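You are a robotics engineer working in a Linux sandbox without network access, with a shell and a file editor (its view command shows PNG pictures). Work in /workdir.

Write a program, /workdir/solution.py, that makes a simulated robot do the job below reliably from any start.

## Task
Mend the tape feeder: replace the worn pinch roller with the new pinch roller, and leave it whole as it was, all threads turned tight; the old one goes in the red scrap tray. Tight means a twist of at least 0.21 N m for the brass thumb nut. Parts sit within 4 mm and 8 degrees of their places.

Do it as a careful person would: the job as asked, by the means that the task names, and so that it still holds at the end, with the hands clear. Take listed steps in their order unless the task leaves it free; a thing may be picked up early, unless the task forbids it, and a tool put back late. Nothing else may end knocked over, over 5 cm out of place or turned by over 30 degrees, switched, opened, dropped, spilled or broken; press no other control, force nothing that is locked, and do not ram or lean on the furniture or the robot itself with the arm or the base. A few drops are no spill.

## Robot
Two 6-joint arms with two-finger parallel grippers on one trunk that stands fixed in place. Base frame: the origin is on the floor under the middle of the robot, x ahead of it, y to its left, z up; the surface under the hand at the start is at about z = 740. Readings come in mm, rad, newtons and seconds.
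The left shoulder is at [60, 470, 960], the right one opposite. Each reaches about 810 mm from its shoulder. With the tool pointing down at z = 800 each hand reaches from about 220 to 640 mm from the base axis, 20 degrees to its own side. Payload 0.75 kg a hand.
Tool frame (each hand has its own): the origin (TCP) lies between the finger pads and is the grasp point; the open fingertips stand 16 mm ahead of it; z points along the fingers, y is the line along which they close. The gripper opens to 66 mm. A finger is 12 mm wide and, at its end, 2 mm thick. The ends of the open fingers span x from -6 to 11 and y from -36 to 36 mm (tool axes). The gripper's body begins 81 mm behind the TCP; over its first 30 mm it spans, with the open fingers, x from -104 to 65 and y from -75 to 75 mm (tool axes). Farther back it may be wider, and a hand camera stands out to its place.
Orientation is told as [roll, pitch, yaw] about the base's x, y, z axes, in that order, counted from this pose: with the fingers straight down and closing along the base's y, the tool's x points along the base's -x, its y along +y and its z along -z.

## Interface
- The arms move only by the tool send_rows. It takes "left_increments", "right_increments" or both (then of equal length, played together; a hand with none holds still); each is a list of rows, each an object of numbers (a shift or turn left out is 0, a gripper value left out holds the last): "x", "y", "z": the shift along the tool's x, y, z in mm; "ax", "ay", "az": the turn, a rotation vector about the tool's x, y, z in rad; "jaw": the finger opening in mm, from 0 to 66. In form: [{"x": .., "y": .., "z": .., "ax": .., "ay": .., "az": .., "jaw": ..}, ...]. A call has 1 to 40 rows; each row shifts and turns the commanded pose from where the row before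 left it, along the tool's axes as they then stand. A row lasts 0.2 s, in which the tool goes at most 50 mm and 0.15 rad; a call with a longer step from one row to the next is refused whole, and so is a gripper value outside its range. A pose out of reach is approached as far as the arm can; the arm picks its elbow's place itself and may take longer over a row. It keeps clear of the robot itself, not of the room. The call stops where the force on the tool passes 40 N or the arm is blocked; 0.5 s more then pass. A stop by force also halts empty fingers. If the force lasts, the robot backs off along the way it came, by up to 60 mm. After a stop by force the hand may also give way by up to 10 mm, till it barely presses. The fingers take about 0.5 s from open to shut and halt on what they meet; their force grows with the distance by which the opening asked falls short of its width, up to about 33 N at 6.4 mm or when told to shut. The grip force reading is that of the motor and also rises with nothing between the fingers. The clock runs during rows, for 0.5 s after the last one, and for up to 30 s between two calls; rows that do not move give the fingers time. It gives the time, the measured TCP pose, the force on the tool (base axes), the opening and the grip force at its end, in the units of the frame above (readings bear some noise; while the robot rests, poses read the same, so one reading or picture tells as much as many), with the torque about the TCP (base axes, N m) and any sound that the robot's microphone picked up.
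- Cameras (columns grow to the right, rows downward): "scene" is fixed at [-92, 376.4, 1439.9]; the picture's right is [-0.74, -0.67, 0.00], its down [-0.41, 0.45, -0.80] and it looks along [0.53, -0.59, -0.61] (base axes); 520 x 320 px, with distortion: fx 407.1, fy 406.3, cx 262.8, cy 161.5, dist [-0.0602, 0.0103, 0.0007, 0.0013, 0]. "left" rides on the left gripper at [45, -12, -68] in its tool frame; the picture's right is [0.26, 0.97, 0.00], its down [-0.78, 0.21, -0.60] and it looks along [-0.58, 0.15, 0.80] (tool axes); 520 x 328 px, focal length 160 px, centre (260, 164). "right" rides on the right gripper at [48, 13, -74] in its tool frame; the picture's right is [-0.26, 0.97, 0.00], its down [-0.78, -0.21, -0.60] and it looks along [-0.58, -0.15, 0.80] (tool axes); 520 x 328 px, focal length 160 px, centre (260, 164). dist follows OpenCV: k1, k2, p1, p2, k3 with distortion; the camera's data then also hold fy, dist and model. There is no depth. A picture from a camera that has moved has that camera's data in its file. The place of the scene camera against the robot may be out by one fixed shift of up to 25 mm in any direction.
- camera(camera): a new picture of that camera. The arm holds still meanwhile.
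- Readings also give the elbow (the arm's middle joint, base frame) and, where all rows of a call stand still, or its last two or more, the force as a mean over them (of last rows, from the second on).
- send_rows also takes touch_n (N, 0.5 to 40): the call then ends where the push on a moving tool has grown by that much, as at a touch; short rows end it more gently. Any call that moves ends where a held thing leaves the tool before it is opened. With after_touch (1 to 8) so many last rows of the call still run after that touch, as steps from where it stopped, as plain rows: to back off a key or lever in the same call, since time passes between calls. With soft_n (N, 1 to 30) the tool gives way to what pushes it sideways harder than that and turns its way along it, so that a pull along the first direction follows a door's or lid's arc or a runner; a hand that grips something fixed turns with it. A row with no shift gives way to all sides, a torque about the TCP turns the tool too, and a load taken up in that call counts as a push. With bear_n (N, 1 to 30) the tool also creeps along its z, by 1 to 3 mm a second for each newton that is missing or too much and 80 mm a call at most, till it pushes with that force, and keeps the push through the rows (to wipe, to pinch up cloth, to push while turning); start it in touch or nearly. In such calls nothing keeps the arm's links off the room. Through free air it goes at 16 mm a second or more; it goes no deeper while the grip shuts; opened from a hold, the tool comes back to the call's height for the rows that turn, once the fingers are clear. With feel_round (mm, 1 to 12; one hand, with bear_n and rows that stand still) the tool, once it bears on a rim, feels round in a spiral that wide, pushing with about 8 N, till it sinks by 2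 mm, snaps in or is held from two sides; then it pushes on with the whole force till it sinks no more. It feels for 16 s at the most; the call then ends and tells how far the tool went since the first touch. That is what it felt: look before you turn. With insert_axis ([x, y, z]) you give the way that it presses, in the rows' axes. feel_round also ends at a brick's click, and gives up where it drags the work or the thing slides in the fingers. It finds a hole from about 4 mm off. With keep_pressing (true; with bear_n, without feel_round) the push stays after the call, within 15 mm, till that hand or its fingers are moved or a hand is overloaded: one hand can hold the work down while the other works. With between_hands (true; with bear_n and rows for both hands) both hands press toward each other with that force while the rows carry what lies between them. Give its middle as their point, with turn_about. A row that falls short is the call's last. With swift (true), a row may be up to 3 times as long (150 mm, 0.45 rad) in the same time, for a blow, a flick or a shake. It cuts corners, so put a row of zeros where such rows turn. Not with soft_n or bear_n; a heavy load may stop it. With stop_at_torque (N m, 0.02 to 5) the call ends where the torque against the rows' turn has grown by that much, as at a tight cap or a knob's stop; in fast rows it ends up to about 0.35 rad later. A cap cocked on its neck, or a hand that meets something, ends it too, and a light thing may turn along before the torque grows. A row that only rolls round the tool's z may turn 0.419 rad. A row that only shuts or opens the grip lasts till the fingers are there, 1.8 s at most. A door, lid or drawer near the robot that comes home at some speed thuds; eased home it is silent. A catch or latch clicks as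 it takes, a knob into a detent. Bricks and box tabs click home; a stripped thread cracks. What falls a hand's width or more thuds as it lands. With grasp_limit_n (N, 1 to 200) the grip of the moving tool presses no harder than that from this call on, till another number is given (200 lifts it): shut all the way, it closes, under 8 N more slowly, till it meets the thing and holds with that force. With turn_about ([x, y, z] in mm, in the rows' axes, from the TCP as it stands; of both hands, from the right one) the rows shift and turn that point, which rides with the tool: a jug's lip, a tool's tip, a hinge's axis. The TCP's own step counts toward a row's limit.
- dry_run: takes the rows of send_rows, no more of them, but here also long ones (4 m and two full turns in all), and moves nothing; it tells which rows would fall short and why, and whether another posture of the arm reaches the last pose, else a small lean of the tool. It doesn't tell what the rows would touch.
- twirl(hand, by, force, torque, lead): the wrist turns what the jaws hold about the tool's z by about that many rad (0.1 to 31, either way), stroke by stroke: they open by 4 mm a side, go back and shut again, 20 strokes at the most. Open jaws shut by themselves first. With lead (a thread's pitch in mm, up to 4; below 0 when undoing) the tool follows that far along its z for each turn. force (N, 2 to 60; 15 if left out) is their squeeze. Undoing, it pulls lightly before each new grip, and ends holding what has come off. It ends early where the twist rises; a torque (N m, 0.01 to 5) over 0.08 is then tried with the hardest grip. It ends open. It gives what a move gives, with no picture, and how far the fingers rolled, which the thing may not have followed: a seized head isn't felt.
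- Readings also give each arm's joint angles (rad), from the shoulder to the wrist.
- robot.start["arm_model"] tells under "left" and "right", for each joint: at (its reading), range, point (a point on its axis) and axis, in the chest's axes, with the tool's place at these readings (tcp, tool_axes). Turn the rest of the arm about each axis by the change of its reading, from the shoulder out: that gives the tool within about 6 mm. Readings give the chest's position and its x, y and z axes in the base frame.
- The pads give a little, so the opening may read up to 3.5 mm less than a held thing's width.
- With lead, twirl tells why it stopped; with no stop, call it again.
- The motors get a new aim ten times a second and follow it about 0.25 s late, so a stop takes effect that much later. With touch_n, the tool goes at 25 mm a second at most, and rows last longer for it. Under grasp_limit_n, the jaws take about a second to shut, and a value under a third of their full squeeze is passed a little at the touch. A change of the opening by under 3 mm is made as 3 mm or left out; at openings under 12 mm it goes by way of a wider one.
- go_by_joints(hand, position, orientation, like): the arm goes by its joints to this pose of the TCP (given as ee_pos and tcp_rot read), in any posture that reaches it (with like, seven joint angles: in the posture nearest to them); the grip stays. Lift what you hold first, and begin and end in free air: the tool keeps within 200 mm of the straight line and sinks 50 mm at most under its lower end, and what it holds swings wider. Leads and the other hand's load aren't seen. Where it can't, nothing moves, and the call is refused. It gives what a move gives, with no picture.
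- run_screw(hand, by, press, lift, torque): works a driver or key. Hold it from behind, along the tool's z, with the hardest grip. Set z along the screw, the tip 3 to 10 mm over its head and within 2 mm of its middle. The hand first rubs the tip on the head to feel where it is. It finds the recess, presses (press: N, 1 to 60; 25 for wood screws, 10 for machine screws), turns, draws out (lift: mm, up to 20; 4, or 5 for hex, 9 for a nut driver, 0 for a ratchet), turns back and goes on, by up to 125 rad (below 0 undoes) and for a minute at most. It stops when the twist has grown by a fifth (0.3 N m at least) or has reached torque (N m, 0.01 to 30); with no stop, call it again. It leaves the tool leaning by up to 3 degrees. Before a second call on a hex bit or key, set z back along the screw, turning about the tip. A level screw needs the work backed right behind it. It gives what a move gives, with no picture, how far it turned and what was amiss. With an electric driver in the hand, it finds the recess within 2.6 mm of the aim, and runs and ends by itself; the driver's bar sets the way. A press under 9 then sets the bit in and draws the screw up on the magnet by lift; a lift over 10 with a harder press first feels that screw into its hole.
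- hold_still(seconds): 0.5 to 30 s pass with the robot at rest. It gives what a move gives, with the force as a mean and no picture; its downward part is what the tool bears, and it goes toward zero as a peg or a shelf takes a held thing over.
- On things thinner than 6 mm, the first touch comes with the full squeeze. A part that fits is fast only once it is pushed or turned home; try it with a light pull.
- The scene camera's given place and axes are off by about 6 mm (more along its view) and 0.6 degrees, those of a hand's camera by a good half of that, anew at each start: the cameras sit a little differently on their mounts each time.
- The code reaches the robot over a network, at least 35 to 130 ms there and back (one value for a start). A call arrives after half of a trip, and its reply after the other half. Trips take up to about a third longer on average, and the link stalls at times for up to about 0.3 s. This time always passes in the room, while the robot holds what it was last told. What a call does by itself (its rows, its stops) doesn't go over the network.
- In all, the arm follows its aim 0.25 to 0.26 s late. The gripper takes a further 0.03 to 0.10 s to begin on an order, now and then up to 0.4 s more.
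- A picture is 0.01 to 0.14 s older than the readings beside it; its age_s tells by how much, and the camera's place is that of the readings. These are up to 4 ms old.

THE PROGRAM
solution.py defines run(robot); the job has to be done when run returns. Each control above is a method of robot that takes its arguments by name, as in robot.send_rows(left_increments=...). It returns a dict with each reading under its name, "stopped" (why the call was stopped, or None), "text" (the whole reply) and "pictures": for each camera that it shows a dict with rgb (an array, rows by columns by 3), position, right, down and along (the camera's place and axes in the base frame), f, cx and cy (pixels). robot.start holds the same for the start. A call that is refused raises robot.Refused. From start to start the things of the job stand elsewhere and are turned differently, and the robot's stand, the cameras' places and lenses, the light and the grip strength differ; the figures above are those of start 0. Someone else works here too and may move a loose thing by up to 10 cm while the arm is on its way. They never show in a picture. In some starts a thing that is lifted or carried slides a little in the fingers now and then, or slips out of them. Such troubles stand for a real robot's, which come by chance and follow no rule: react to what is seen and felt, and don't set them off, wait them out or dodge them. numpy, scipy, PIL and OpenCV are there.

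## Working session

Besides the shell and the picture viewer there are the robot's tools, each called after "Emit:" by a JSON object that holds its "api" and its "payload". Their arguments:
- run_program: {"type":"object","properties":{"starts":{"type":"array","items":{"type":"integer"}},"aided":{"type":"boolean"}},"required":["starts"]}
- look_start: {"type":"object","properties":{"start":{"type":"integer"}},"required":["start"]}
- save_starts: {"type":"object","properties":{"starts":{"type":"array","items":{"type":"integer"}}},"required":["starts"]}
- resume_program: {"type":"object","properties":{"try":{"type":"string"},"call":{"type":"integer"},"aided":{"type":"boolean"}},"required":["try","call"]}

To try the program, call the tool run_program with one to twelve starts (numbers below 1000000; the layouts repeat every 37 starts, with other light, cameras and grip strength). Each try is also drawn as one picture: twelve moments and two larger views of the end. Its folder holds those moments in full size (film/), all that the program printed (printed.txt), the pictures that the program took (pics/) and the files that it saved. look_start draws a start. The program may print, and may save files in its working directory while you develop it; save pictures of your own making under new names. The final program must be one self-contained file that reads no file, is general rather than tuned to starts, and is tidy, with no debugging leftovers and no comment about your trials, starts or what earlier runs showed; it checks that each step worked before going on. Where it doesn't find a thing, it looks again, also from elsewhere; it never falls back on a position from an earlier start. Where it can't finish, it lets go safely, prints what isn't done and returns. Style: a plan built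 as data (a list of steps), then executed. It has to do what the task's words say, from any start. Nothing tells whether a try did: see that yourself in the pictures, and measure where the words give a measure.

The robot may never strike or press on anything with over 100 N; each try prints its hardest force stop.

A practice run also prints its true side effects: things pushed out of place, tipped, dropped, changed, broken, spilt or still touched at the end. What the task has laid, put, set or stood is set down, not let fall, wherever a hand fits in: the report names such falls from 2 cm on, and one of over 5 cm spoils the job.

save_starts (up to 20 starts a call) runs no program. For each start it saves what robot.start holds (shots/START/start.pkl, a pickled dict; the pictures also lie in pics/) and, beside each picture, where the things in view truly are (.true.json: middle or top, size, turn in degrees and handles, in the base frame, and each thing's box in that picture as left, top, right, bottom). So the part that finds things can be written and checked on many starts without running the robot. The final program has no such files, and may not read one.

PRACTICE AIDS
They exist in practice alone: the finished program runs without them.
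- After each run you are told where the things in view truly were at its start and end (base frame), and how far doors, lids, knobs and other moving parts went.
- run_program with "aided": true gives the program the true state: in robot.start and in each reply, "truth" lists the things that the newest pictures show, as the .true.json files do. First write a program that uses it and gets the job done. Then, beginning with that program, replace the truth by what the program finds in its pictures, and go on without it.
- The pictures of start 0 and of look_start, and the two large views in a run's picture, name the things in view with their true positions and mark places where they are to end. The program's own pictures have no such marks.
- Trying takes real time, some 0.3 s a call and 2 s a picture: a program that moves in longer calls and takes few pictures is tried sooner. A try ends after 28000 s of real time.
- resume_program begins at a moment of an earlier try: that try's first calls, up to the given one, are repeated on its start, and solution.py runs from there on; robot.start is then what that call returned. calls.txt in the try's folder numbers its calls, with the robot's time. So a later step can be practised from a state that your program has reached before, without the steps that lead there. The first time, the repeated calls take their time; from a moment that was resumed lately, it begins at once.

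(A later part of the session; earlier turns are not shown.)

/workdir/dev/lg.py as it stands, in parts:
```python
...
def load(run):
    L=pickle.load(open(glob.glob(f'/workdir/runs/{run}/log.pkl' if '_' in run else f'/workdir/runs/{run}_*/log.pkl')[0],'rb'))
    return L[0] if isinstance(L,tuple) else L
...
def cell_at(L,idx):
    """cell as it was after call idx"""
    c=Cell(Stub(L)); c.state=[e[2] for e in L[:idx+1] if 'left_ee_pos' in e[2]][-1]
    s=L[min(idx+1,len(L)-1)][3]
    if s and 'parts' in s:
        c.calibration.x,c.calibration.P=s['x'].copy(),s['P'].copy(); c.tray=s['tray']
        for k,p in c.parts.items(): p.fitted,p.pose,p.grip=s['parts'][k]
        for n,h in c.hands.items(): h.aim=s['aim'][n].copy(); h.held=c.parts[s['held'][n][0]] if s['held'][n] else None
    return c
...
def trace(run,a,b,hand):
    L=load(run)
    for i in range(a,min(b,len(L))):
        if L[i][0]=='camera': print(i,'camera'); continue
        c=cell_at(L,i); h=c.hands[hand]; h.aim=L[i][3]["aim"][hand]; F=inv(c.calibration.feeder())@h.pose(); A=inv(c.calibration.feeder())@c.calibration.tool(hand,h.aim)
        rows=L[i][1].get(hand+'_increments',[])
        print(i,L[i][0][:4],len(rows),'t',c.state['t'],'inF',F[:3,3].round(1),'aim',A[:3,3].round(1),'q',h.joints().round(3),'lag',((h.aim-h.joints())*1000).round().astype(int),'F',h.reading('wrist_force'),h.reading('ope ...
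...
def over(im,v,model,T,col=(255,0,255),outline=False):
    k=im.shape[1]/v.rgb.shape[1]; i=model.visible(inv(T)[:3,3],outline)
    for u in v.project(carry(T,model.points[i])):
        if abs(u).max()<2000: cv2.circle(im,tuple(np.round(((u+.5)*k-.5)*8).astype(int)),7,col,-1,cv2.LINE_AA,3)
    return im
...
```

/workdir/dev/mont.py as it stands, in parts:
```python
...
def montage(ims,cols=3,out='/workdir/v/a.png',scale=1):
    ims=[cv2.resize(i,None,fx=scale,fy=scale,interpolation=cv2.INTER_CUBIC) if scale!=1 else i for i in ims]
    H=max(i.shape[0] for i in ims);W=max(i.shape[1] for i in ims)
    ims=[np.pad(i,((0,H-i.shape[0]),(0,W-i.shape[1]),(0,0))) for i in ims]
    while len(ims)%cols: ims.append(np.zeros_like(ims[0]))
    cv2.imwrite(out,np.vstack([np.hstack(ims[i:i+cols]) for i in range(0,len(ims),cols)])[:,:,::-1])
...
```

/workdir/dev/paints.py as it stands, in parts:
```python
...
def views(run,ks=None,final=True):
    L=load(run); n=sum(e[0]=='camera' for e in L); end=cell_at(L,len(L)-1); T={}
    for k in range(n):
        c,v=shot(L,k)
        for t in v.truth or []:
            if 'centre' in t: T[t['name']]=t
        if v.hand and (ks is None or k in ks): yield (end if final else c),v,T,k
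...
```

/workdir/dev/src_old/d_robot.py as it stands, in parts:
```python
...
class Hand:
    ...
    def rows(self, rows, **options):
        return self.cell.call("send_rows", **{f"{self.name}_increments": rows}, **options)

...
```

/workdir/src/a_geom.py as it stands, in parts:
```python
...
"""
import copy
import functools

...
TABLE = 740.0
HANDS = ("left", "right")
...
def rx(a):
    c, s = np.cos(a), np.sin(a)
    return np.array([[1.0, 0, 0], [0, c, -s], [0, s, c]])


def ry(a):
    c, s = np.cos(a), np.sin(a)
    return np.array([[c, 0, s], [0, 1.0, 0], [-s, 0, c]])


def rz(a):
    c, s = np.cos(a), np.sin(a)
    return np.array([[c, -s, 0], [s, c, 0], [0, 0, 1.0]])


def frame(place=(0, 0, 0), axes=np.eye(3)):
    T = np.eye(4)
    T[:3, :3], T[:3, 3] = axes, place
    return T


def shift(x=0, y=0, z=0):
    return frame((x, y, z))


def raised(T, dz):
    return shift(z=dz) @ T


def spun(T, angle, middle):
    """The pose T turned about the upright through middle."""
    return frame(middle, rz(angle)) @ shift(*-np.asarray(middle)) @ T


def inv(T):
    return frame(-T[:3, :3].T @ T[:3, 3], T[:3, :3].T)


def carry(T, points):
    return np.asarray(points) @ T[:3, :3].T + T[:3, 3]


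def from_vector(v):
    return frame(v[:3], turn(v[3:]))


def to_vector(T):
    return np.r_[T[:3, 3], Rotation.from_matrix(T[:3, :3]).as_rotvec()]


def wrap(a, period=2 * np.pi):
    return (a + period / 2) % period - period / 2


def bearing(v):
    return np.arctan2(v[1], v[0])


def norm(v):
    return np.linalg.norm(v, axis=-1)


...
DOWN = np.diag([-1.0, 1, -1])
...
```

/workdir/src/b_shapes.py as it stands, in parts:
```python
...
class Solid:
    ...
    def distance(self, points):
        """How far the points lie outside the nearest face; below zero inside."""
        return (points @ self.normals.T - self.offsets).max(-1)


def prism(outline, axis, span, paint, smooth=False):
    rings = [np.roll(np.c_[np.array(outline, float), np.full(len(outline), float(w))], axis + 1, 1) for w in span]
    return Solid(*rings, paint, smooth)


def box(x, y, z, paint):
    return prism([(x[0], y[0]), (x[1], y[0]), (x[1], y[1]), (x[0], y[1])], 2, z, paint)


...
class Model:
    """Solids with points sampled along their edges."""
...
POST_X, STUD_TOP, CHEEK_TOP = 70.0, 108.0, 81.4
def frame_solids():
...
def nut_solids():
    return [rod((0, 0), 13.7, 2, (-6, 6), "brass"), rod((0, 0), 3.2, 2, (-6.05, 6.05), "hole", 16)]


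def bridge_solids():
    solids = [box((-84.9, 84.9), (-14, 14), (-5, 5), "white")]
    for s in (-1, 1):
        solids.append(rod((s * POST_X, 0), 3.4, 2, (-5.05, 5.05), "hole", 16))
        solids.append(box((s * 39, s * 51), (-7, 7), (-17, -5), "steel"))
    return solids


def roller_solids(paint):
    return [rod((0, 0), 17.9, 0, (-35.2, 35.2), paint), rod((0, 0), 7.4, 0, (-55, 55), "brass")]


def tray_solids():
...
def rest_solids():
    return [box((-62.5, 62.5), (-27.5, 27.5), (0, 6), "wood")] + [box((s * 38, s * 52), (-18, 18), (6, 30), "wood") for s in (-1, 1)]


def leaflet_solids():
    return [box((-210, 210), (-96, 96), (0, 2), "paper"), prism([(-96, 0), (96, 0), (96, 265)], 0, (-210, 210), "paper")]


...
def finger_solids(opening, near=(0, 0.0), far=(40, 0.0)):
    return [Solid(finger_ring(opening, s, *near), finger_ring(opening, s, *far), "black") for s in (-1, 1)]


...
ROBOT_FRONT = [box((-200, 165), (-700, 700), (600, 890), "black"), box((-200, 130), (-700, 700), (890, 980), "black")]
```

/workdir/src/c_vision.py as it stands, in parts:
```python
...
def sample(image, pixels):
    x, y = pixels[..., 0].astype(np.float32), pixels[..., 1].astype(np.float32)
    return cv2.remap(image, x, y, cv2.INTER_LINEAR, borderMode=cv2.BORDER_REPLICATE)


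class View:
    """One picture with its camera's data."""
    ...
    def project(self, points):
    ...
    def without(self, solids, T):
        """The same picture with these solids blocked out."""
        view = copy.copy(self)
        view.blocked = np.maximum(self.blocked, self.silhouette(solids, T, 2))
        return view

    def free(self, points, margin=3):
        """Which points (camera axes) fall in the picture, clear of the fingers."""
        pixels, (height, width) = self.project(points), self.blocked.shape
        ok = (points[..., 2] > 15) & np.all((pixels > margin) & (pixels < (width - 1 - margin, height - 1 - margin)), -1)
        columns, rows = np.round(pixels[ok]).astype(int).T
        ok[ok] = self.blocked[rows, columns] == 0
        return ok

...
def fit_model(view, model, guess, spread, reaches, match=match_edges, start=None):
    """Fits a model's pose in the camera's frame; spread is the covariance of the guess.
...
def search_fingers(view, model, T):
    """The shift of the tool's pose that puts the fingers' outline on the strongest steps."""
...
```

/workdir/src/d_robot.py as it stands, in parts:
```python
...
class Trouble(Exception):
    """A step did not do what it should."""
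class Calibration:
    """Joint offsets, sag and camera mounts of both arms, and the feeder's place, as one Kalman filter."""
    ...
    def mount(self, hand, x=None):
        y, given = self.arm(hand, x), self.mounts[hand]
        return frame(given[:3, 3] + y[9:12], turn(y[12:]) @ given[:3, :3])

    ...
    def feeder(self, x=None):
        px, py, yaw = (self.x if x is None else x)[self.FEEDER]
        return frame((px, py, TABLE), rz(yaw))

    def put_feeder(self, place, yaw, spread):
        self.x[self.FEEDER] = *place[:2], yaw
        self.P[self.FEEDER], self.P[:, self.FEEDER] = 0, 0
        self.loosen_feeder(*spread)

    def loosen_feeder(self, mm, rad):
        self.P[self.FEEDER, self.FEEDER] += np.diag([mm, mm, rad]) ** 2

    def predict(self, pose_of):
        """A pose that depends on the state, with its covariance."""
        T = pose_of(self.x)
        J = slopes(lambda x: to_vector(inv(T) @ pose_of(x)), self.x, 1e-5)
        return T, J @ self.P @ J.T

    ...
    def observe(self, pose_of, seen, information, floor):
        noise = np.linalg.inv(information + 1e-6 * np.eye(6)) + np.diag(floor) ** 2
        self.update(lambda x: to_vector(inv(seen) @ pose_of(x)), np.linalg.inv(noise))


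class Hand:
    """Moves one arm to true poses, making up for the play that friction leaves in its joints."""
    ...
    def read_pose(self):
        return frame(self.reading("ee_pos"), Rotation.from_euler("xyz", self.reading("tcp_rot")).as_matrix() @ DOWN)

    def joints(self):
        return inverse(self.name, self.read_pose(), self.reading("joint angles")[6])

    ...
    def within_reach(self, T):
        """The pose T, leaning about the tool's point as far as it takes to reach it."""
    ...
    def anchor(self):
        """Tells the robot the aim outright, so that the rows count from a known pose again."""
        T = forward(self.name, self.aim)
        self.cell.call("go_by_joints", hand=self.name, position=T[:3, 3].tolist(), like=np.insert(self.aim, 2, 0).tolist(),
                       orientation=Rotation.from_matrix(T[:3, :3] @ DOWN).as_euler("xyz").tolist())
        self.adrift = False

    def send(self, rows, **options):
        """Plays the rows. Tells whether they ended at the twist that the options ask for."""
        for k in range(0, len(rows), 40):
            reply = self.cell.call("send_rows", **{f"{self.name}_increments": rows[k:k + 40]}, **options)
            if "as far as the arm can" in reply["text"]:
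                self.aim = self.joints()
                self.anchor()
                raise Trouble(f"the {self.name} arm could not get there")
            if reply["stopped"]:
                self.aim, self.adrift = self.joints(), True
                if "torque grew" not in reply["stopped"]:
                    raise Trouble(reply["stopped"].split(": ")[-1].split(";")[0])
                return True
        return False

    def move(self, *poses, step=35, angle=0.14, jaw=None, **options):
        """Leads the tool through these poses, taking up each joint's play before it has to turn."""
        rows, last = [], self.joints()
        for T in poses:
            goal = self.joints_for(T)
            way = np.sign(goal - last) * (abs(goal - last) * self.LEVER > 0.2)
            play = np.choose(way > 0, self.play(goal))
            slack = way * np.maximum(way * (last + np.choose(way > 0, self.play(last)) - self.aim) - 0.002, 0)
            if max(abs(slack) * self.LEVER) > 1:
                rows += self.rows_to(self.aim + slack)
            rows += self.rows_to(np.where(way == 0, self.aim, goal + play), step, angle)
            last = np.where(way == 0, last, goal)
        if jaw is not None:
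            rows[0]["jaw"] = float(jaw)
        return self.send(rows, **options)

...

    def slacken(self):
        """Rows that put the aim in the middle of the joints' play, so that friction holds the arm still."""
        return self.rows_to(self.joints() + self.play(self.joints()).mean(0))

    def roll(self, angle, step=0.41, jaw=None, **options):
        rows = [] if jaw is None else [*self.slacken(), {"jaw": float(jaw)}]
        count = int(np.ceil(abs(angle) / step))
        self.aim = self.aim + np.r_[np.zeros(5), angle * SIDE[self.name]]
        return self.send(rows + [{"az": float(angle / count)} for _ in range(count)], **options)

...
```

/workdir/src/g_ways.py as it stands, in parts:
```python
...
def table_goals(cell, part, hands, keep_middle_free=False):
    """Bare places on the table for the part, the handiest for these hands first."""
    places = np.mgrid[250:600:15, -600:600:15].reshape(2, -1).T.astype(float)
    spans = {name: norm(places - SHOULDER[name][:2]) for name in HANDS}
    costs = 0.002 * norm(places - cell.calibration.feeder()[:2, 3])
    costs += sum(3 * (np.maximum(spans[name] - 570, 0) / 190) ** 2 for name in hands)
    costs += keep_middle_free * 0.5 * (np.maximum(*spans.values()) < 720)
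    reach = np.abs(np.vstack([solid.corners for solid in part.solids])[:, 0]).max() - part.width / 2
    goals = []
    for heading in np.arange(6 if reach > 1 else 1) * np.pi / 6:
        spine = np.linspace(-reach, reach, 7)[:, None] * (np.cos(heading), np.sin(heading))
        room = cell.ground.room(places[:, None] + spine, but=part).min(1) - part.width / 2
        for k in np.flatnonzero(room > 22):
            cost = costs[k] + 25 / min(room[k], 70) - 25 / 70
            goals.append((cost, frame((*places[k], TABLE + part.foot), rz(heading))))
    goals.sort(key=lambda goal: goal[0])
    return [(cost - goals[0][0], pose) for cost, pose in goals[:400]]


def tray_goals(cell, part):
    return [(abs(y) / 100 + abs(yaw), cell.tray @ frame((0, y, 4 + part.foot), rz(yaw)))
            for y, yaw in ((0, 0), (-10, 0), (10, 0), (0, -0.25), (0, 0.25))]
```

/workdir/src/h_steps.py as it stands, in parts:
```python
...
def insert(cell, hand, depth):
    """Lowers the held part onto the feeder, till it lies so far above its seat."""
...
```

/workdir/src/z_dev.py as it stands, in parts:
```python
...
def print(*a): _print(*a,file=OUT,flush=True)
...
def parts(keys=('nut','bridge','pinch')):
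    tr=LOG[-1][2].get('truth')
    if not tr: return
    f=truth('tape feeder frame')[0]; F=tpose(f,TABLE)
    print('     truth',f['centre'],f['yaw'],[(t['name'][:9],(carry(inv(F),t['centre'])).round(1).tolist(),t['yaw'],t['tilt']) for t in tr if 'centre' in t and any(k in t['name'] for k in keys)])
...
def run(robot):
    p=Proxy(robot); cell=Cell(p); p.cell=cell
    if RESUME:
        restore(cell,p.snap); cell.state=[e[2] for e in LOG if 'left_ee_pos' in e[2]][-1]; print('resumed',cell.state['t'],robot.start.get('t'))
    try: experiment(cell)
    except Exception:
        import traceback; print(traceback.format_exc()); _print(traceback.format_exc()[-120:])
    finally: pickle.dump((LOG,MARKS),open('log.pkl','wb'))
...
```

View /workdir/v/a.png

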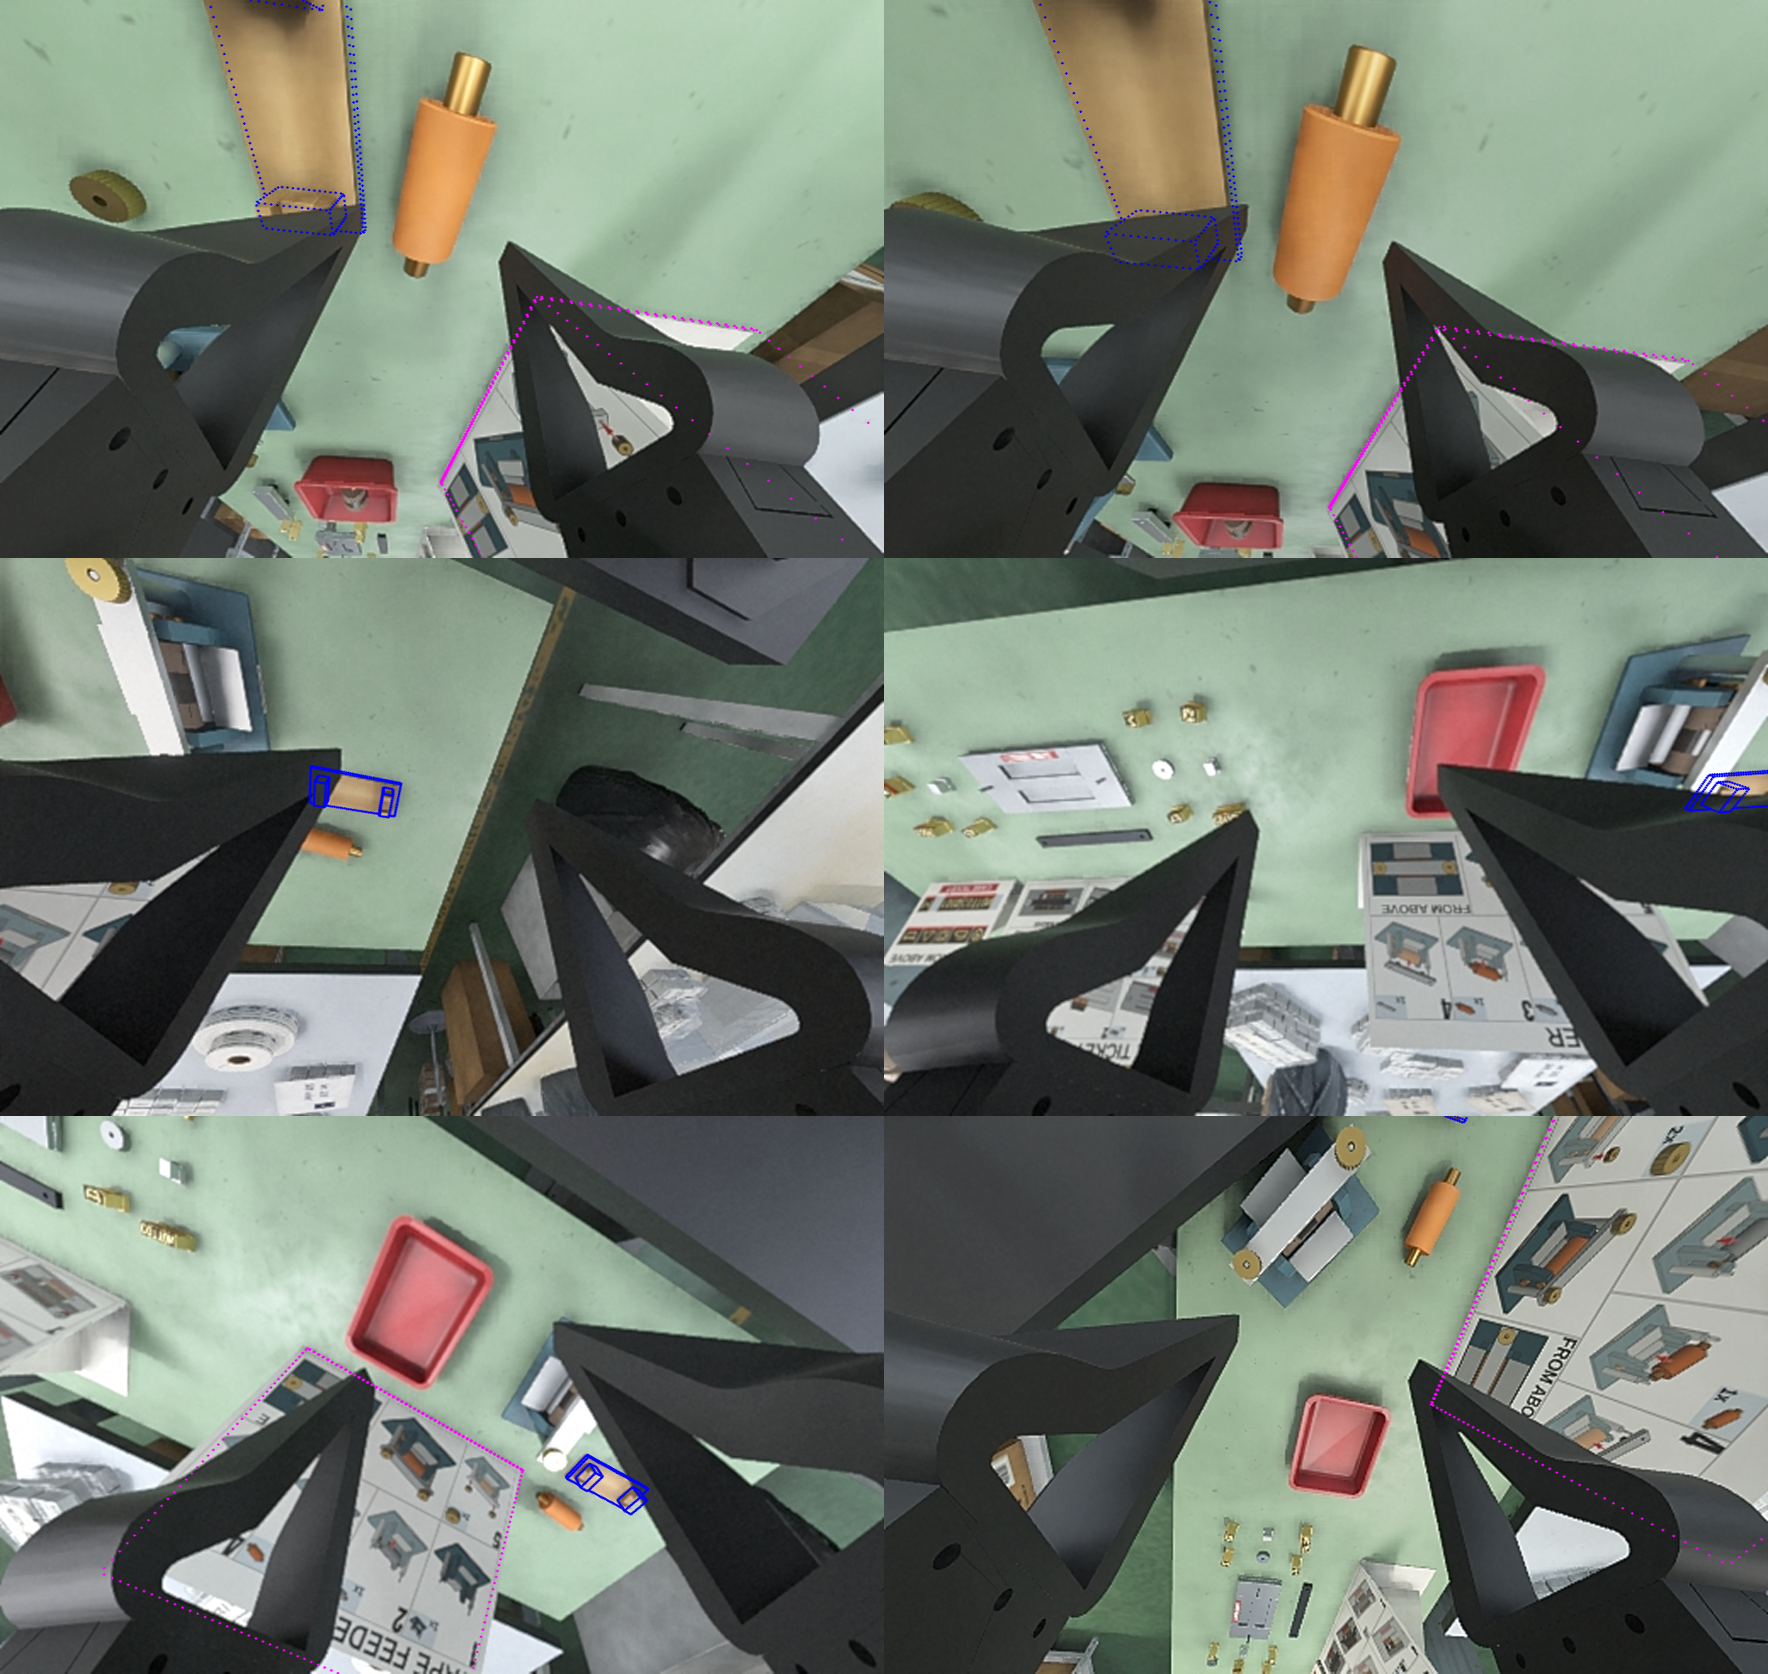

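```bash
cd /workdir/src && python3 - <<'EOF'
p='a_geom.py'; s=open(p).read()
a=s.index('def spun'); b=s.index('def inv(')
s=s[:a]+s[b:]
s=s.replace('''def from_vector(v):''','''def at_height(places, z):
    return np.concatenate([places, np.full((*np.shape(places)[:-1], 1), z)], -1)


def levelled(T):
    return frame(T[:3, 3], rz(bearing(T[:3, 0])))


def from_vector(v):''')
open(p,'w').write(s)

p='b_shapes.py'; s=open(p).read()
s=s.replace('''    return [box((-62.5, 62.5), (-27.5, 27.5), (0, 6), "wood")] + [box((s * 38, s * 52), (-18, 18), (6, 30), "wood") for s in (-1, 1)]
''','''    forks = [box((s * 39, s * 51), (-16, 16), (6, 30), "wood") for s in (-1, 1)]
    return [box((-62.5, 62.5), (-27.5, 27.5), (0, 6), "wood"), *forks]
''')
s=s.replace("prism([(-96, 0), (96, 0), (96, 265)]","prism([(-96, 0), (96, 0), (60, 265)]")
open(p,'w').write(s)

p='d_robot.py'; s=open(p).read()
s=s.replace('''        self.cell.call("go_by_joints", hand=self.name, position=T[:3, 3].tolist(), like=np.insert(self.aim, 2, 0).tolist(),
                       orientation=Rotation.from_matrix(T[:3, :3] @ DOWN).as_euler("xyz").tolist())
        self.adrift = False
''','''        with contextlib.suppress(Trouble):
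            self.cell.call("go_by_joints", hand=self.name, position=T[:3, 3].tolist(),
                           orientation=Rotation.from_matrix(T[:3, :3] @ DOWN).as_euler("xyz").tolist(),
                           like=np.insert(self.aim, 2, 0).tolist())
            self.adrift = False
''')
s=s.replace('''        for k in range(0, len(rows), 40):
            reply = self.cell.call("send_rows", **{f"{self.name}_increments": rows[k:k + 40]}, **options)
            if "as far as the arm can" in reply["text"]:
                self.aim = self.joints()
                self.anchor()
                raise Trouble(f"the {self.name} arm could not get there")
            if reply["stopped"]:
                self.aim, self.adrift = self.joints(), True
                if "torque grew" not in reply["stopped"]:
                    raise Trouble(reply["stopped"].split(": ")[-1].split(";")[0])
                return True
        return False
''','''        try:
            for k in range(0, len(rows), 40):
                reply = self.cell.call("send_rows", **{f"{self.name}_increments": rows[k:k + 40]}, **options)
                if reply["stopped"]:
                    raise Trouble(reply["stopped"].split(": ")[-1].split(";")[0])
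                if "as far as the arm can" in reply["text"]:
                    raise Trouble(f"the {self.name} arm could not get there")
        except Trouble:
            self.aim, self.adrift = self.joints(), True
            raise
''')
s=s.replace('''        """Plays the rows. Tells whether they ended at the twist that the options ask for."""
''','')
s=s.replace("        return self.send(rows, **options)","        self.send(rows, **options)").replace("        return self.send(rows + [","        self.send(rows + [")
s=s.replace('''    def roll(self, angle, step=0.41, jaw=None, **options):''','''    def roll(self, angle, jaw=None, **options):''').replace("count = int(np.ceil(abs(angle) / step))","count = int(np.ceil(abs(angle) / 0.41))")
s=s.replace('''    def slacken(self):''','''    def withdraw(self):
        self.move(*[self.within_reach(raised(self.pose(), dz)) for dz in (15, 35)], step=10)

    def slacken(self):''')
open(p,'w').write(s)
p='a_geom.py'; s=open(p).read(); s=s.replace("import copy\n","import contextlib\nimport copy\n"); open(p,'w').write(s)
EOF
cat > e_cell.py <<'EOF'
# ------------------------------------------------------------------ things

class Thing:
    """Something on the table. foot is the height of its frame when it stands there."""

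    def __init__(self, name, solids, foot=0.0, berth=10.0, gap=4.0):
        self.name, self.solids, self.model, self.foot, self.berth = name, solids, Model(solids, gap), foot, berth
        self.extent = abs(np.vstack([solid.corners for solid in solids])).max(0)[:2]
        self.pose = self.last_seen = None
        self.decoys = []

    def lose(self, place):
        self.pose, self.last_seen = None, place[:2]


class Part(Thing):
    """A part that the hands move. It is fitted to the feeder, loose at a pose, held with a grip, or lost.

    seat: its pose on the feeder; entry: how far above its seat it meets the feeder; hold: how far along
    it and how deep it is gripped; turns: turns that leave its shape the same.
    """

    def __init__(self, name, solids, seat, foot, width, entry, hold, turns):
        super().__init__(name, solids, foot, gap=1.5)
        self.seat, self.width, self.entry, self.hold = seat, width, entry, hold
        self.turns = [frame(axes=axes) for axes in turns]
        self.opening = width + 18
        self.fitted, self.grip = seat, None

    def grasp(self, pitch):
        """The tool's pose in the part's frame, leaning about the line along which the fingers close."""
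        along, depth = self.hold
        return frame((along, 0, 0), ry(pitch) @ DOWN) @ shift(-6 * min(abs(pitch), 0.4), 0, -depth - 4 * abs(pitch))


def make_nut(side):
    return Part("thumb nut", nut_solids(), shift(side * POST_X, 0, 103), 6.0, 27.0, 11.0, (0, 13.3),
                [rz(k * np.pi / 8) for k in range(16)])


def make_bridge():
    return Part("pressure bridge", bridge_solids(), shift(z=92), 17.0, 27.5, 21.0, (-20, 8.0), [rz(0), rz(np.pi)])


def make_roller(name, paint):
    return Part(name, roller_solids(paint), shift(z=66), 17.9, 35.5, 23.0, (3, 8.0),
                [rz(end) @ rx(spin) for end in (0, np.pi) for spin in np.arange(-4, 5) * 0.12])


class Cell:
    """The robot, and what is known of the things on the table."""

    def __init__(self, robot):
        self.robot, self.state = robot, robot.start
        self.hands = {name: Hand(self, name) for name in HANDS}
        self.calibration = Calibration({name: inv(hand.read_pose()) @ View(robot.start["pictures"][name]).given
                                        for name, hand in self.hands.items()})
        self.parts = {"first nut": make_nut(-1), "second nut": make_nut(1), "bridge": make_bridge(),
                      "worn roller": make_roller("worn pinch roller", "brown"),
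                      "new roller": make_roller("new pinch roller", "orange")}
        self.parts["new roller"].fitted = None
        self.tray, self.rest = Thing("scrap tray", tray_solids(), berth=0), Thing("roller rest", rest_solids(), berth=0)
        self.leaflet = Thing("leaflet", leaflet_solids(), berth=40, gap=50)
        self.frame = Thing("tape feeder", frame_solids())
        self.bare, self.calibrated, self.surveys = None, set(), 0
        self.random = np.random.default_rng(0)

    def call(self, control, **arguments):
        try:
            reply = getattr(self.robot, control)(**arguments)
        except self.robot.Refused as refusal:
            raise Trouble(f"the robot refused: {refusal}") from None
        if "left_ee_pos" in reply:
            self.state = reply
        return reply

    def pose_of(self, thing):
        if thing is self.frame:
            return self.calibration.feeder()
        return thing.pose if getattr(thing, "fitted", None) is None else self.calibration.feeder() @ thing.fitted

    def feeder_solids(self, but=None):
        return self.frame.solids + [solid.moved(part.fitted) for part in self.parts.values()
                                    if part.fitted is not None and part is not but for solid in part.solids]

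    def loose_things(self, but=None):
        things = (self.tray, self.rest, self.leaflet, *self.parts.values())
        return [thing for thing in things if thing.pose is not None and thing is not but]

    def obstacles(self, but=None):
        """Groups of solids with their poses."""
        return [(self.feeder_solids(but), self.calibration.feeder()), (ROBOT_FRONT, np.eye(4)),
                *[(thing.solids, thing.pose) for thing in self.loose_things(but)]]

    def camera_of(self, view):
        return self.calibration.camera(view.hand, view.joints)

    def past_load(self, view):
        """The picture with the part that its hand holds blocked out."""
        part = self.hands[view.hand].held
        return view.without(part.solids, inv(self.calibration.mount(view.hand)) @ part.grip) if part else view

    def best_fit(self, view, model, guess, spread, tries, enough, reaches):
        """Fits the model from starts scattered ever more widely round the guess, till a fit is good enough."""
        best = None
        for k in range(tries):
            start = guess @ from_vector(self.random.multivariate_normal(np.zeros(6), spread) * np.sqrt(k / 4))
            found = fit_model(view, model, guess, 4 * spread, reaches, start=start)
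            best = found if best is None or found[1] > best[1] else best
            if best[1] > enough:
                break
        return best

    def learn_mount(self, view):
        def tool_seen(x):
            return inv(self.calibration.mount(view.hand, x))

        model = Model(finger_solids(view.opening), 1.0)
        guess = search_fingers(view, model, inv(self.calibration.mounts[view.hand]))
        spread = np.diag([3, 3, 3, 0.004, 0.004, 0.004]) ** 2
        T, share, information = fit_model(view, model, guess, spread, (3, 2, 2, 2), match_fingers)
        if share > 0.6:
            self.calibration.observe(tool_seen, T, information, [0.2, 0.2, 0.4, 0.002, 0.002, 0.002])
        return share > 0.6

    def learn_feeder(self, view, needed=0.45):
        """Corrects the feeder's place and the arm's calibration by this picture, if it shows the feeder."""
        def feeder_seen(x):
            return inv(self.calibration.camera(view.hand, view.joints, x)) @ self.calibration.feeder(x)

        guess, spread = self.calibration.predict(feeder_seen)
        spread += np.diag([0.7, 0.7, 0.7, 0.005, 0.005, 0.005]) ** 2
        reaches = (10, 8, 6, 4, 3, 2, 2) if spread[:3, :3].trace() > 16 else (5, 4, 3, 2, 2)
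        model = Model(self.feeder_solids())
        T, share, information = self.best_fit(self.past_load(view), model, guess, spread, 14, 0.62, reaches)
        if share > needed:
            moved = to_vector(inv(guess) @ T)[[0, 1, 5]]
            if norm(moved / np.sqrt(spread.diagonal()[[0, 1, 5]])) > 5:
                self.calibration.loosen_feeder(20, 0.2)
            self.calibration.observe(feeder_seen, T, information, [0.2, 0.2, 0.3, 0.003, 0.003, 0.002])
        return share > needed

    def learn_pose(self, view, thing, guess, spread, needed=0.45):
        """The thing's pose in the base frame as the picture shows it, or None."""
        camera = self.camera_of(view)
        T, share, _ = self.best_fit(view, thing.model, inv(camera) @ guess, np.diag(spread) ** 2.0, 24, needed + 0.25,
                                    (8, 6, 4, 3, 2, 2))
        return camera @ T if share > needed else None

    def learn_grip(self, view):
        part, tool = self.hands[view.hand].held, self.calibration.tool(view.hand, view.joints)
        seen = self.learn_pose(view, part, tool @ part.grip, [1.5, 1.5, 1.5, 0.02, 0.05, 0.02])
        if seen is not None:
            part.grip = inv(tool) @ seen
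        return seen is not None


EOF
cat > f_find.py <<'EOF'
# ----------------------------------------------------------------- finding

# Middle and spread of each paint against the table's, in log(red / green), log(blue / green) and log brightness.
PAINTS = {"table": ((0.02, 0.02, -0.05), (0.1, 0.1, 0.55)), "blue": ((-0.17, 0.24, -0.9), (0.18, 0.12, 0.7)),
          "white": ((0.14, 0.15, 0.2), (0.08, 0.08, 0.6)), "paper": ((0.12, 0.15, -0.2), (0.15, 0.11, 1.2)),
          "red": ((1.0, 0.17, -0.5), (0.72, 0.17, 1.3)), "orange": ((0.68, -0.47, -0.3), (0.24, 0.24, 0.8)),
          "brown": ((0.24, 0.08, -0.8), (0.15, 0.14, 0.9)), "wood": ((0.33, -0.15, -0.2), (0.14, 0.18, 0.8)),
          "brass": ((0.24, -0.28, -0.2), (0.14, 0.32, 1.0))}
PITCH = 4.0
MAP = np.moveaxis(np.mgrid[140:860:PITCH, -660:660:PITCH], 0, -1)


def hues(view):
    """The picture's colours against that of the table, which is its most common pale green."""
    r, g, b = np.moveaxis(np.log(cv2.GaussianBlur(view.rgb.astype(np.float32), (0, 0), 0.7) + 8), 2, 0)
    colours = np.dstack([r - g, b - g, (r + g + b) / 3])
    some, table = colours[::3, ::3].reshape(-1, 3), np.array([-0.17, -0.13, 5.05])
    for spread in (0.07, 0.06, 0.05, 0.04, 0.03, 0.03):
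        weights = np.exp(-0.5 * norm((some - table) / (spread, spread, 0.25)) ** 2) + 1e-30
        table = weights @ some / weights.sum()
    return np.float32(colours - table)


def likeness(colours, paint):
    middle, spread = PAINTS[paint]
    return np.float32(1 / (1 + norm((colours - middle) / spread) ** 6))


class Overhead:
    """A picture laid over the map of the table."""

    def __init__(self, cell, view):
        self.view, self.into_camera, self.hues = cell.past_load(view), inv(cell.camera_of(view)), hues(view)

    def block(self, solids, T):
        self.view = self.view.without(solids, self.into_camera @ T)

    def layer(self, paint, z):
        """For the points of the map at this height: how well they match the paint, and whether they are seen."""
        points = carry(self.into_camera, at_height(MAP, z))
        seen = np.float32(self.view.free(points, 1))
        return np.dstack([likeness(sample(self.hues, self.view.project(points)), paint) * seen, seen])


def top_view(solids, yaw):
    """The patches that a thing shows from above, by paint and height, and a rim round them."""
    size = int(max(norm(solid.corners[:, :2]).max() for solid in solids) / PITCH) + 6
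    places = np.moveaxis(np.mgrid[-size:size + 1, -size:size + 1], 0, -1) * PITCH @ rz(yaw)[:2, :2]
    patches, covered = {}, np.zeros(places.shape[:2], bool)
    for solid in sorted(solids, key=lambda solid: -solid.corners[:, 2].max()):
        z = solid.corners[:, 2].mean()
        patch = (solid.distance(at_height(places, z)) < 0) & ~covered
        covered |= patch
        if solid.paint in PAINTS and patch.any():
            levels, level = patches.setdefault(solid.paint, {}), 5 * round(z / 5)
            levels[level] = levels.get(level, 0) + np.float32(patch)
    gap = cv2.distanceTransform(np.uint8(~covered), cv2.DIST_L2, 3)
    return patches, np.float32((gap > 1) & (gap < 5))


def share_of(pairs):
    """For each place of a thing, how much of these patches matches the layers that go with them."""
    sums = sum(cv2.filter2D(layer, -1, patch, borderType=cv2.BORDER_CONSTANT) for layer, patch in pairs)
    area = sum(patch.sum() for _, patch in pairs)
    return np.maximum(sums[..., 0] / np.maximum(sums[..., 1], 0.6 * area), 0.01), area


def search(overheads, solids, height, weights=1.0, count=1, steps=24):
    """The poses in which a thing at this height, with bare table round it, looks most like the pictures."""
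    @functools.cache
    def layer(paint, z):
        return sum(overhead.layer(paint, height + z) for overhead in overheads)

    yaws, scores = np.arange(steps) * np.pi / steps, []
    bare = np.max([overhead.layer("table", TABLE) for overhead in overheads], 0)
    for yaw in yaws:
        patches, rim = top_view(solids, yaw)
        shares, areas = zip(*[share_of([(layer(paint, z), patch) for z, patch in levels.items()])
                              for paint, levels in patches.items()])
        scores.append(np.exp(np.average(np.log(shares), 0, areas)) * share_of([(bare, rim)])[0] ** 0.5)
    best, found = np.max(scores, 0) * weights, []
    for _ in range(count):
        i, j = np.unravel_index(best.argmax(), best.shape)
        found.append((best[i, j], frame((*MAP[i, j], height), rz(yaws[np.argmax([s[i, j] for s in scores])]))))
        best[norm(MAP - MAP[i, j]) < 50] = 0
    return found


def likely_places(thing):
    """Weights on the map: high near where the thing was last, lower where a close look did not bear it out."""
    place = thing.last_seen if thing.pose is None else thing.pose[:2, 3]
    weights = 1.0 if place is None else 1 / (1 + (norm(MAP - place) / 330) ** 2)
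    for decoy in thing.decoys:
        weights = weights * np.where(norm(MAP - decoy) < 20, 0.7, 1)
    return weights


def find_feeder(cell, views):
    calibration = cell.calibration
    x, P = calibration.x, calibration.P
    overheads = [Overhead(cell, view) for view in views]
    for _, pose in search(overheads, cell.feeder_solids(), TABLE, likely_places(cell.frame), 3):
        calibration.x, calibration.P = x.copy(), P.copy()
        calibration.put_feeder(pose[:2, 3], x[-1] + wrap(bearing(pose[:, 0]) - x[-1], np.pi), (12, 0.08))
        points = carry(pose, cell.frame.model.points)
        shown = [overhead.view.free(carry(overhead.into_camera, points)).mean() for overhead in overheads]
        good = [views[k] for k in np.argsort(shown)[::-1] if shown[k] > 0.5]
        first = next((view for view in good if cell.learn_feeder(view, 0.55)), None)
        if first and sum(cell.learn_feeder(view, 0.5) for view in good if view is not first):
            cell.frame.last_seen = calibration.feeder()[:2, 3]
            return
    calibration.x, calibration.P = x, P
    raise Trouble("the tape feeder is nowhere to be seen")


def find_loose(overheads, thing, needed, solids=None, steps=24):
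    """Looks for a thing on the table. Where it is found, later searches pass it over."""
    score, pose = search(overheads, solids or thing.solids, TABLE + thing.foot, likely_places(thing), 1, steps)[0]
    if score > needed:
        thing.pose = pose
    elif thing.pose is not None:
        thing.lose(thing.pose[:2, 3])
    return score > needed


def map_table(cell, views):
    """Finds everything that lies on the table, and maps where the table is bare."""
    overheads = [Overhead(cell, view) for view in views]

    def block(solids, T):
        for overhead in overheads:
            overhead.block(solids, T)

    block(cell.feeder_solids(), cell.calibration.feeder())
    if find_loose(overheads, cell.leaflet, 0.3, cell.leaflet.solids[:1], 60):
        facing = cell.leaflet.pose[:2, 1] @ cell.leaflet.pose[:2, 3] > 0
        cell.leaflet.pose = cell.leaflet.pose @ frame(axes=rz(0 if facing else np.pi))
        block(cell.leaflet.solids, cell.leaflet.pose)
    loose = [part for part in cell.parts.values() if part.fitted is None and part.grip is None and not in_tray(cell, part)]
    loose.sort(key=lambda part: part.pose is None)
    for thing, needed in ((cell.tray, 0.4), (cell.rest, 0.35), *[(part, 0.25) for part in loose]):
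        if find_loose(overheads, thing, needed):
            block(thing.solids, thing.pose)
    table, seen = np.moveaxis(sum(overhead.layer("table", TABLE) for overhead in overheads), -1, 0)
    cell.bare = table > 0.55 * seen + 0.3


def in_tray(cell, part):
    if part.pose is None or cell.tray.pose is None:
        return False
    return bool(np.all(abs(carry(inv(cell.tray.pose), part.pose[:3, 3]) - (0, 0, 20)) < (80, 55, 15)))


def room_on_table(cell, places, but):
    """How far the bare table reaches round these places."""
    gaps = cv2.distanceTransform(np.uint8(np.pad(cell.bare, 1)), cv2.DIST_L2, 5)[1:-1, 1:-1] * PITCH
    room = np.minimum(sample(gaps, (places - MAP[0, 0])[..., ::-1] / PITCH), places[..., 0] - 215)
    for thing in (cell.frame, *cell.loose_things(but)):
        outside = abs(carry(inv(cell.pose_of(thing)), at_height(places, TABLE))[..., :2]) - thing.extent
        room = np.minimum(room, norm(np.maximum(outside, 0)) - thing.berth)
    return room


def is_bare(cell, view, part, pose):
    """Whether the picture shows nothing in the way of the part in this pose. What is in the way goes on the map."""
    overhead = Overhead(cell, view)
    for solids, T in cell.obstacles():
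        overhead.block(solids, T)
    table, seen = np.moveaxis(overhead.layer("table", TABLE), -1, 0)
    outside = abs(carry(inv(pose), at_height(MAP, TABLE))[..., :2]) - part.extent
    taken = (seen > 0) & (table < 0.02) & (outside.max(-1) < 18)
    cell.bare &= ~taken
    return taken.sum() < 12


EOF
python3 - <<'EOF'
p='/workdir/src/g_ways.py'; s=open(p).read()
s=s.replace("cell.ground.room(places[:, None] + spine, but=part)","room_on_table(cell, places[:, None] + spine, part)")
s=s.replace("reach = np.abs(np.vstack([solid.corners for solid in part.solids])[:, 0]).max() - part.width / 2","reach = part.extent[0] - part.width / 2")
s=s.replace("cell.tray @ frame","cell.tray.pose @ frame")
s=s.replace('''    goals.sort(key=lambda goal: goal[0])
''','''    if not goals:
        raise Trouble(f"there is no room on the table for the {part.name}")
    goals.sort(key=lambda goal: goal[0])
''')
open(p,'w').write(s)
EOF
cd ../dev; sed -i "s/; c.tray=s\['tray'\]//" lg.py; cat > t_find.py <<'EOF'
from paints import *
import time
cv2.setNumThreads(1)
def err(P,t,per=np.pi): return 'none' if P is None else '?' if t is None else '%2.0f %1.0f'%(norm(P[:2,3]-t['centre'][:2]),abs(np.degrees(wrap(bearing(P[:3,0])-np.radians(t['yaw']),per))))
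import lg
NOTE=[]
_s=search
def search2(*a,**k):
    r=_s(*a,**k); NOTE.append('S%.2f'%r[0][0]); return r
lg.search=search2
_b=Cell.best_fit
def bf(s,*a):
    r=_b(s,*a); NOTE.append('%.2f'%r[1]); return r
Cell.best_fit=bf
def job(run):
    NOTE.clear(); run=run.split('/')[-1]; V=list(views(run)); _,_,T,_=V[-1]; c=cell_at(load(run),22); vs=[v for _,v,_,_ in V]; t=time.time()
    try: find_feeder(c,vs[:8])
    except Trouble as e: NOTE.append(str(e))
    e=err(c.calibration.feeder(),T['tape feeder frame']); t1=time.time()-t; c.calibration.loosen_feeder(3,.03); NOTE.append('|')
    for v in vs[8:]: c.learn_feeder(v)
    t=time.time(); map_table(c,vs)
    return run,'%.0fs %.0fs'%(t1,time.time()-t),'F',e,'>',err(c.calibration.feeder(),T['tape feeder frame']),'leaf',err(c.leaflet.pose,T.get('leaflet'),2*np.pi),'tray',err(c.tray.pose,T['red scrap tray']),'rest',err(c.rest.pose,T['roller rest']),'roller',err(c.parts['new roller'].pose,T['new pinch roller']),'\n    ',' '.join(NOTE),c.bare
from multiprocessing import Pool
ims=[]
for o in Pool(2).imap(job,sorted(glob.glob('/workdir/runs/015_*'))): print(*o[:-1]); ims.append(np.uint8(np.dstack([o[-1][::-1,::-1]*200+30]*3)))
montage(ims,4,scale=1.3)
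EOF
time OMP_NUM_THREADS=1 python3 t_find.py
```

```text
015_start37 17s 6s F  9 0 >  5 0 leaf 161 91 tray 12 1 rest  6 0 roller  9 10 
     S0.47 0.65 0.60 0.44 0.43 0.36 0.43 0.39 0.55 | 0.59 0.72 0.75 0.73 0.73 0.57 0.65 0.68 0.72 0.75 S0.67 S0.83 S0.90 S0.64
015_start38 19s 6s F  1 0 >  6 0 leaf 172 90 tray  4 0 rest  5 0 roller  7 8 
     S0.46 0.40 0.55 0.71 0.40 0.54 0.50 0.37 | 0.47 0.55 0.70 0.58 0.50 0.64 0.76 0.70 0.66 0.74 S0.67 S0.75 S0.80 S0.63
015_start39 15s 7s F  2 0 >  1 0 leaf 12 2 tray  3 0 rest  1 0 roller  3 1 
     S0.31 0.32 0.63 0.48 0.29 0.56 0.60 0.28 | 0.47 0.57 0.60 0.70 0.61 0.61 0.72 0.74 0.73 0.79 S0.65 S0.70 S0.76 S0.55
015_start40 13s 6s F  8 1 >  2 1 leaf  7 0 tray  1 0 rest  5 0 roller  5 3 
     S0.39 0.21 0.39 0.50 0.60 0.45 0.39 0.69 0.43 0.54 | 0.50 0.56 0.67 0.59 0.61 0.63 0.70 0.80 0.66 0.79 S0.68 S0.81 S0.84 S0.69
015_start41 28s 5s F  0 0 >  3 0 leaf  5 1 tray  5 0 rest  2 0 roller  7 0 
     S0.43 0.36 0.31 0.69 0.34 0.31 0.09 0.10 0.10 0.15 0.13 0.14 0.12 the tape feeder is nowhere to be seen | 0.51 0.68 0.64 0.74 0.70 0.52 0.65 0.68 0.79 0.65 S0.70 S0.74 S0.81 S0.52
015_start42 11s 5s F  4 0 >  8 0 leaf 697 93 tray 12 0 rest  5 0 roller  2 0 
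     S0.39 0.70 0.41 0.49 0.62 0.46 0.47 | 0.53 0.66 0.68 0.78 0.67 0.52 0.61 0.65 0.70 0.61 S0.70 S0.71 S0.86 S0.68
015_start43 34s 5s F  0 0 >  3 0 leaf 699 1 tray  1 0 rest  5 0 roller  7 5 
     S0.50 0.23 0.40 0.39 0.43 0.16 0.18 0.35 0.12 0.69 0.18 0.21 0.37 0.19 0.13 0.10 0.07 0.15 the tape feeder is nowhere to be seen | 0.42 0.49 0.61 0.57 0.54 0.53 0.61 0.77 0.71 0.55 S0.78 S0.76 S0.86 S0.65
015_start44 20s 5s F  0 0 >  1 1 leaf 170 90 tray  5 0 rest  2 0 roller  5 13 
     S0.44 0.41 0.61 0.41 0.27 0.08 0.10 0.11 0.15 0.18 0.15 0.10 the tape feeder is nowhere to be seen | 0.40 0.46 0.61 0.54 0.51 0.66 0.81 0.74 0.66 0.76 S0.64 S0.76 S0.91 S0.65
015_start45 19s 6s F  0 0 >  4 0 leaf 621 70 tray  9 0 rest  7 0 roller  7 1 
     S0.40 0.13 0.35 0.31 0.11 0.07 0.12 0.17 0.20 0.13 the tape feeder is nowhere to be seen | 0.41 0.53 0.48 0.46 0.54 0.64 0.79 0.72 0.70 0.71 S0.74 S0.74 S0.83 S0.53
015_start46 13s 7s F  5 1 >  2 0 leaf 160 88 tray  5 0 rest  5 0 roller  5 5 
     S0.40 0.39 0.59 0.40 0.38 0.68 0.60 0.69 | 0.60 0.67 0.78 0.79 0.70 0.64 0.79 0.70 0.69 0.78 S0.69 S0.78 S0.85 S0.61
015_start47 22s 7s F  0 0 >  4 0 leaf  9 0 tray  6 0 rest  6 0 roller  4 5 
     S0.41 0.29 0.41 0.19 0.15 0.13 0.16 0.06 0.10 the tape feeder is nowhere to be seen | 0.65 0.72 0.79 0.73 0.67 0.49 0.56 0.53 0.48 0.53 S0.69 S0.77 S0.72 S0.70
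015_start56 4s 7s F  5 0 >  8 0 leaf  3 0 tray 10 0 rest  2 0 roller  4 2 
     S0.45 0.64 0.63 0.66 | 0.56 0.70 0.77 0.76 0.71 0.51 0.59 0.66 0.68 0.54 S0.63 S0.72 S0.53 S0.68
real	3m24.988s
user	6m31.651s
sys	0m1.090s
```

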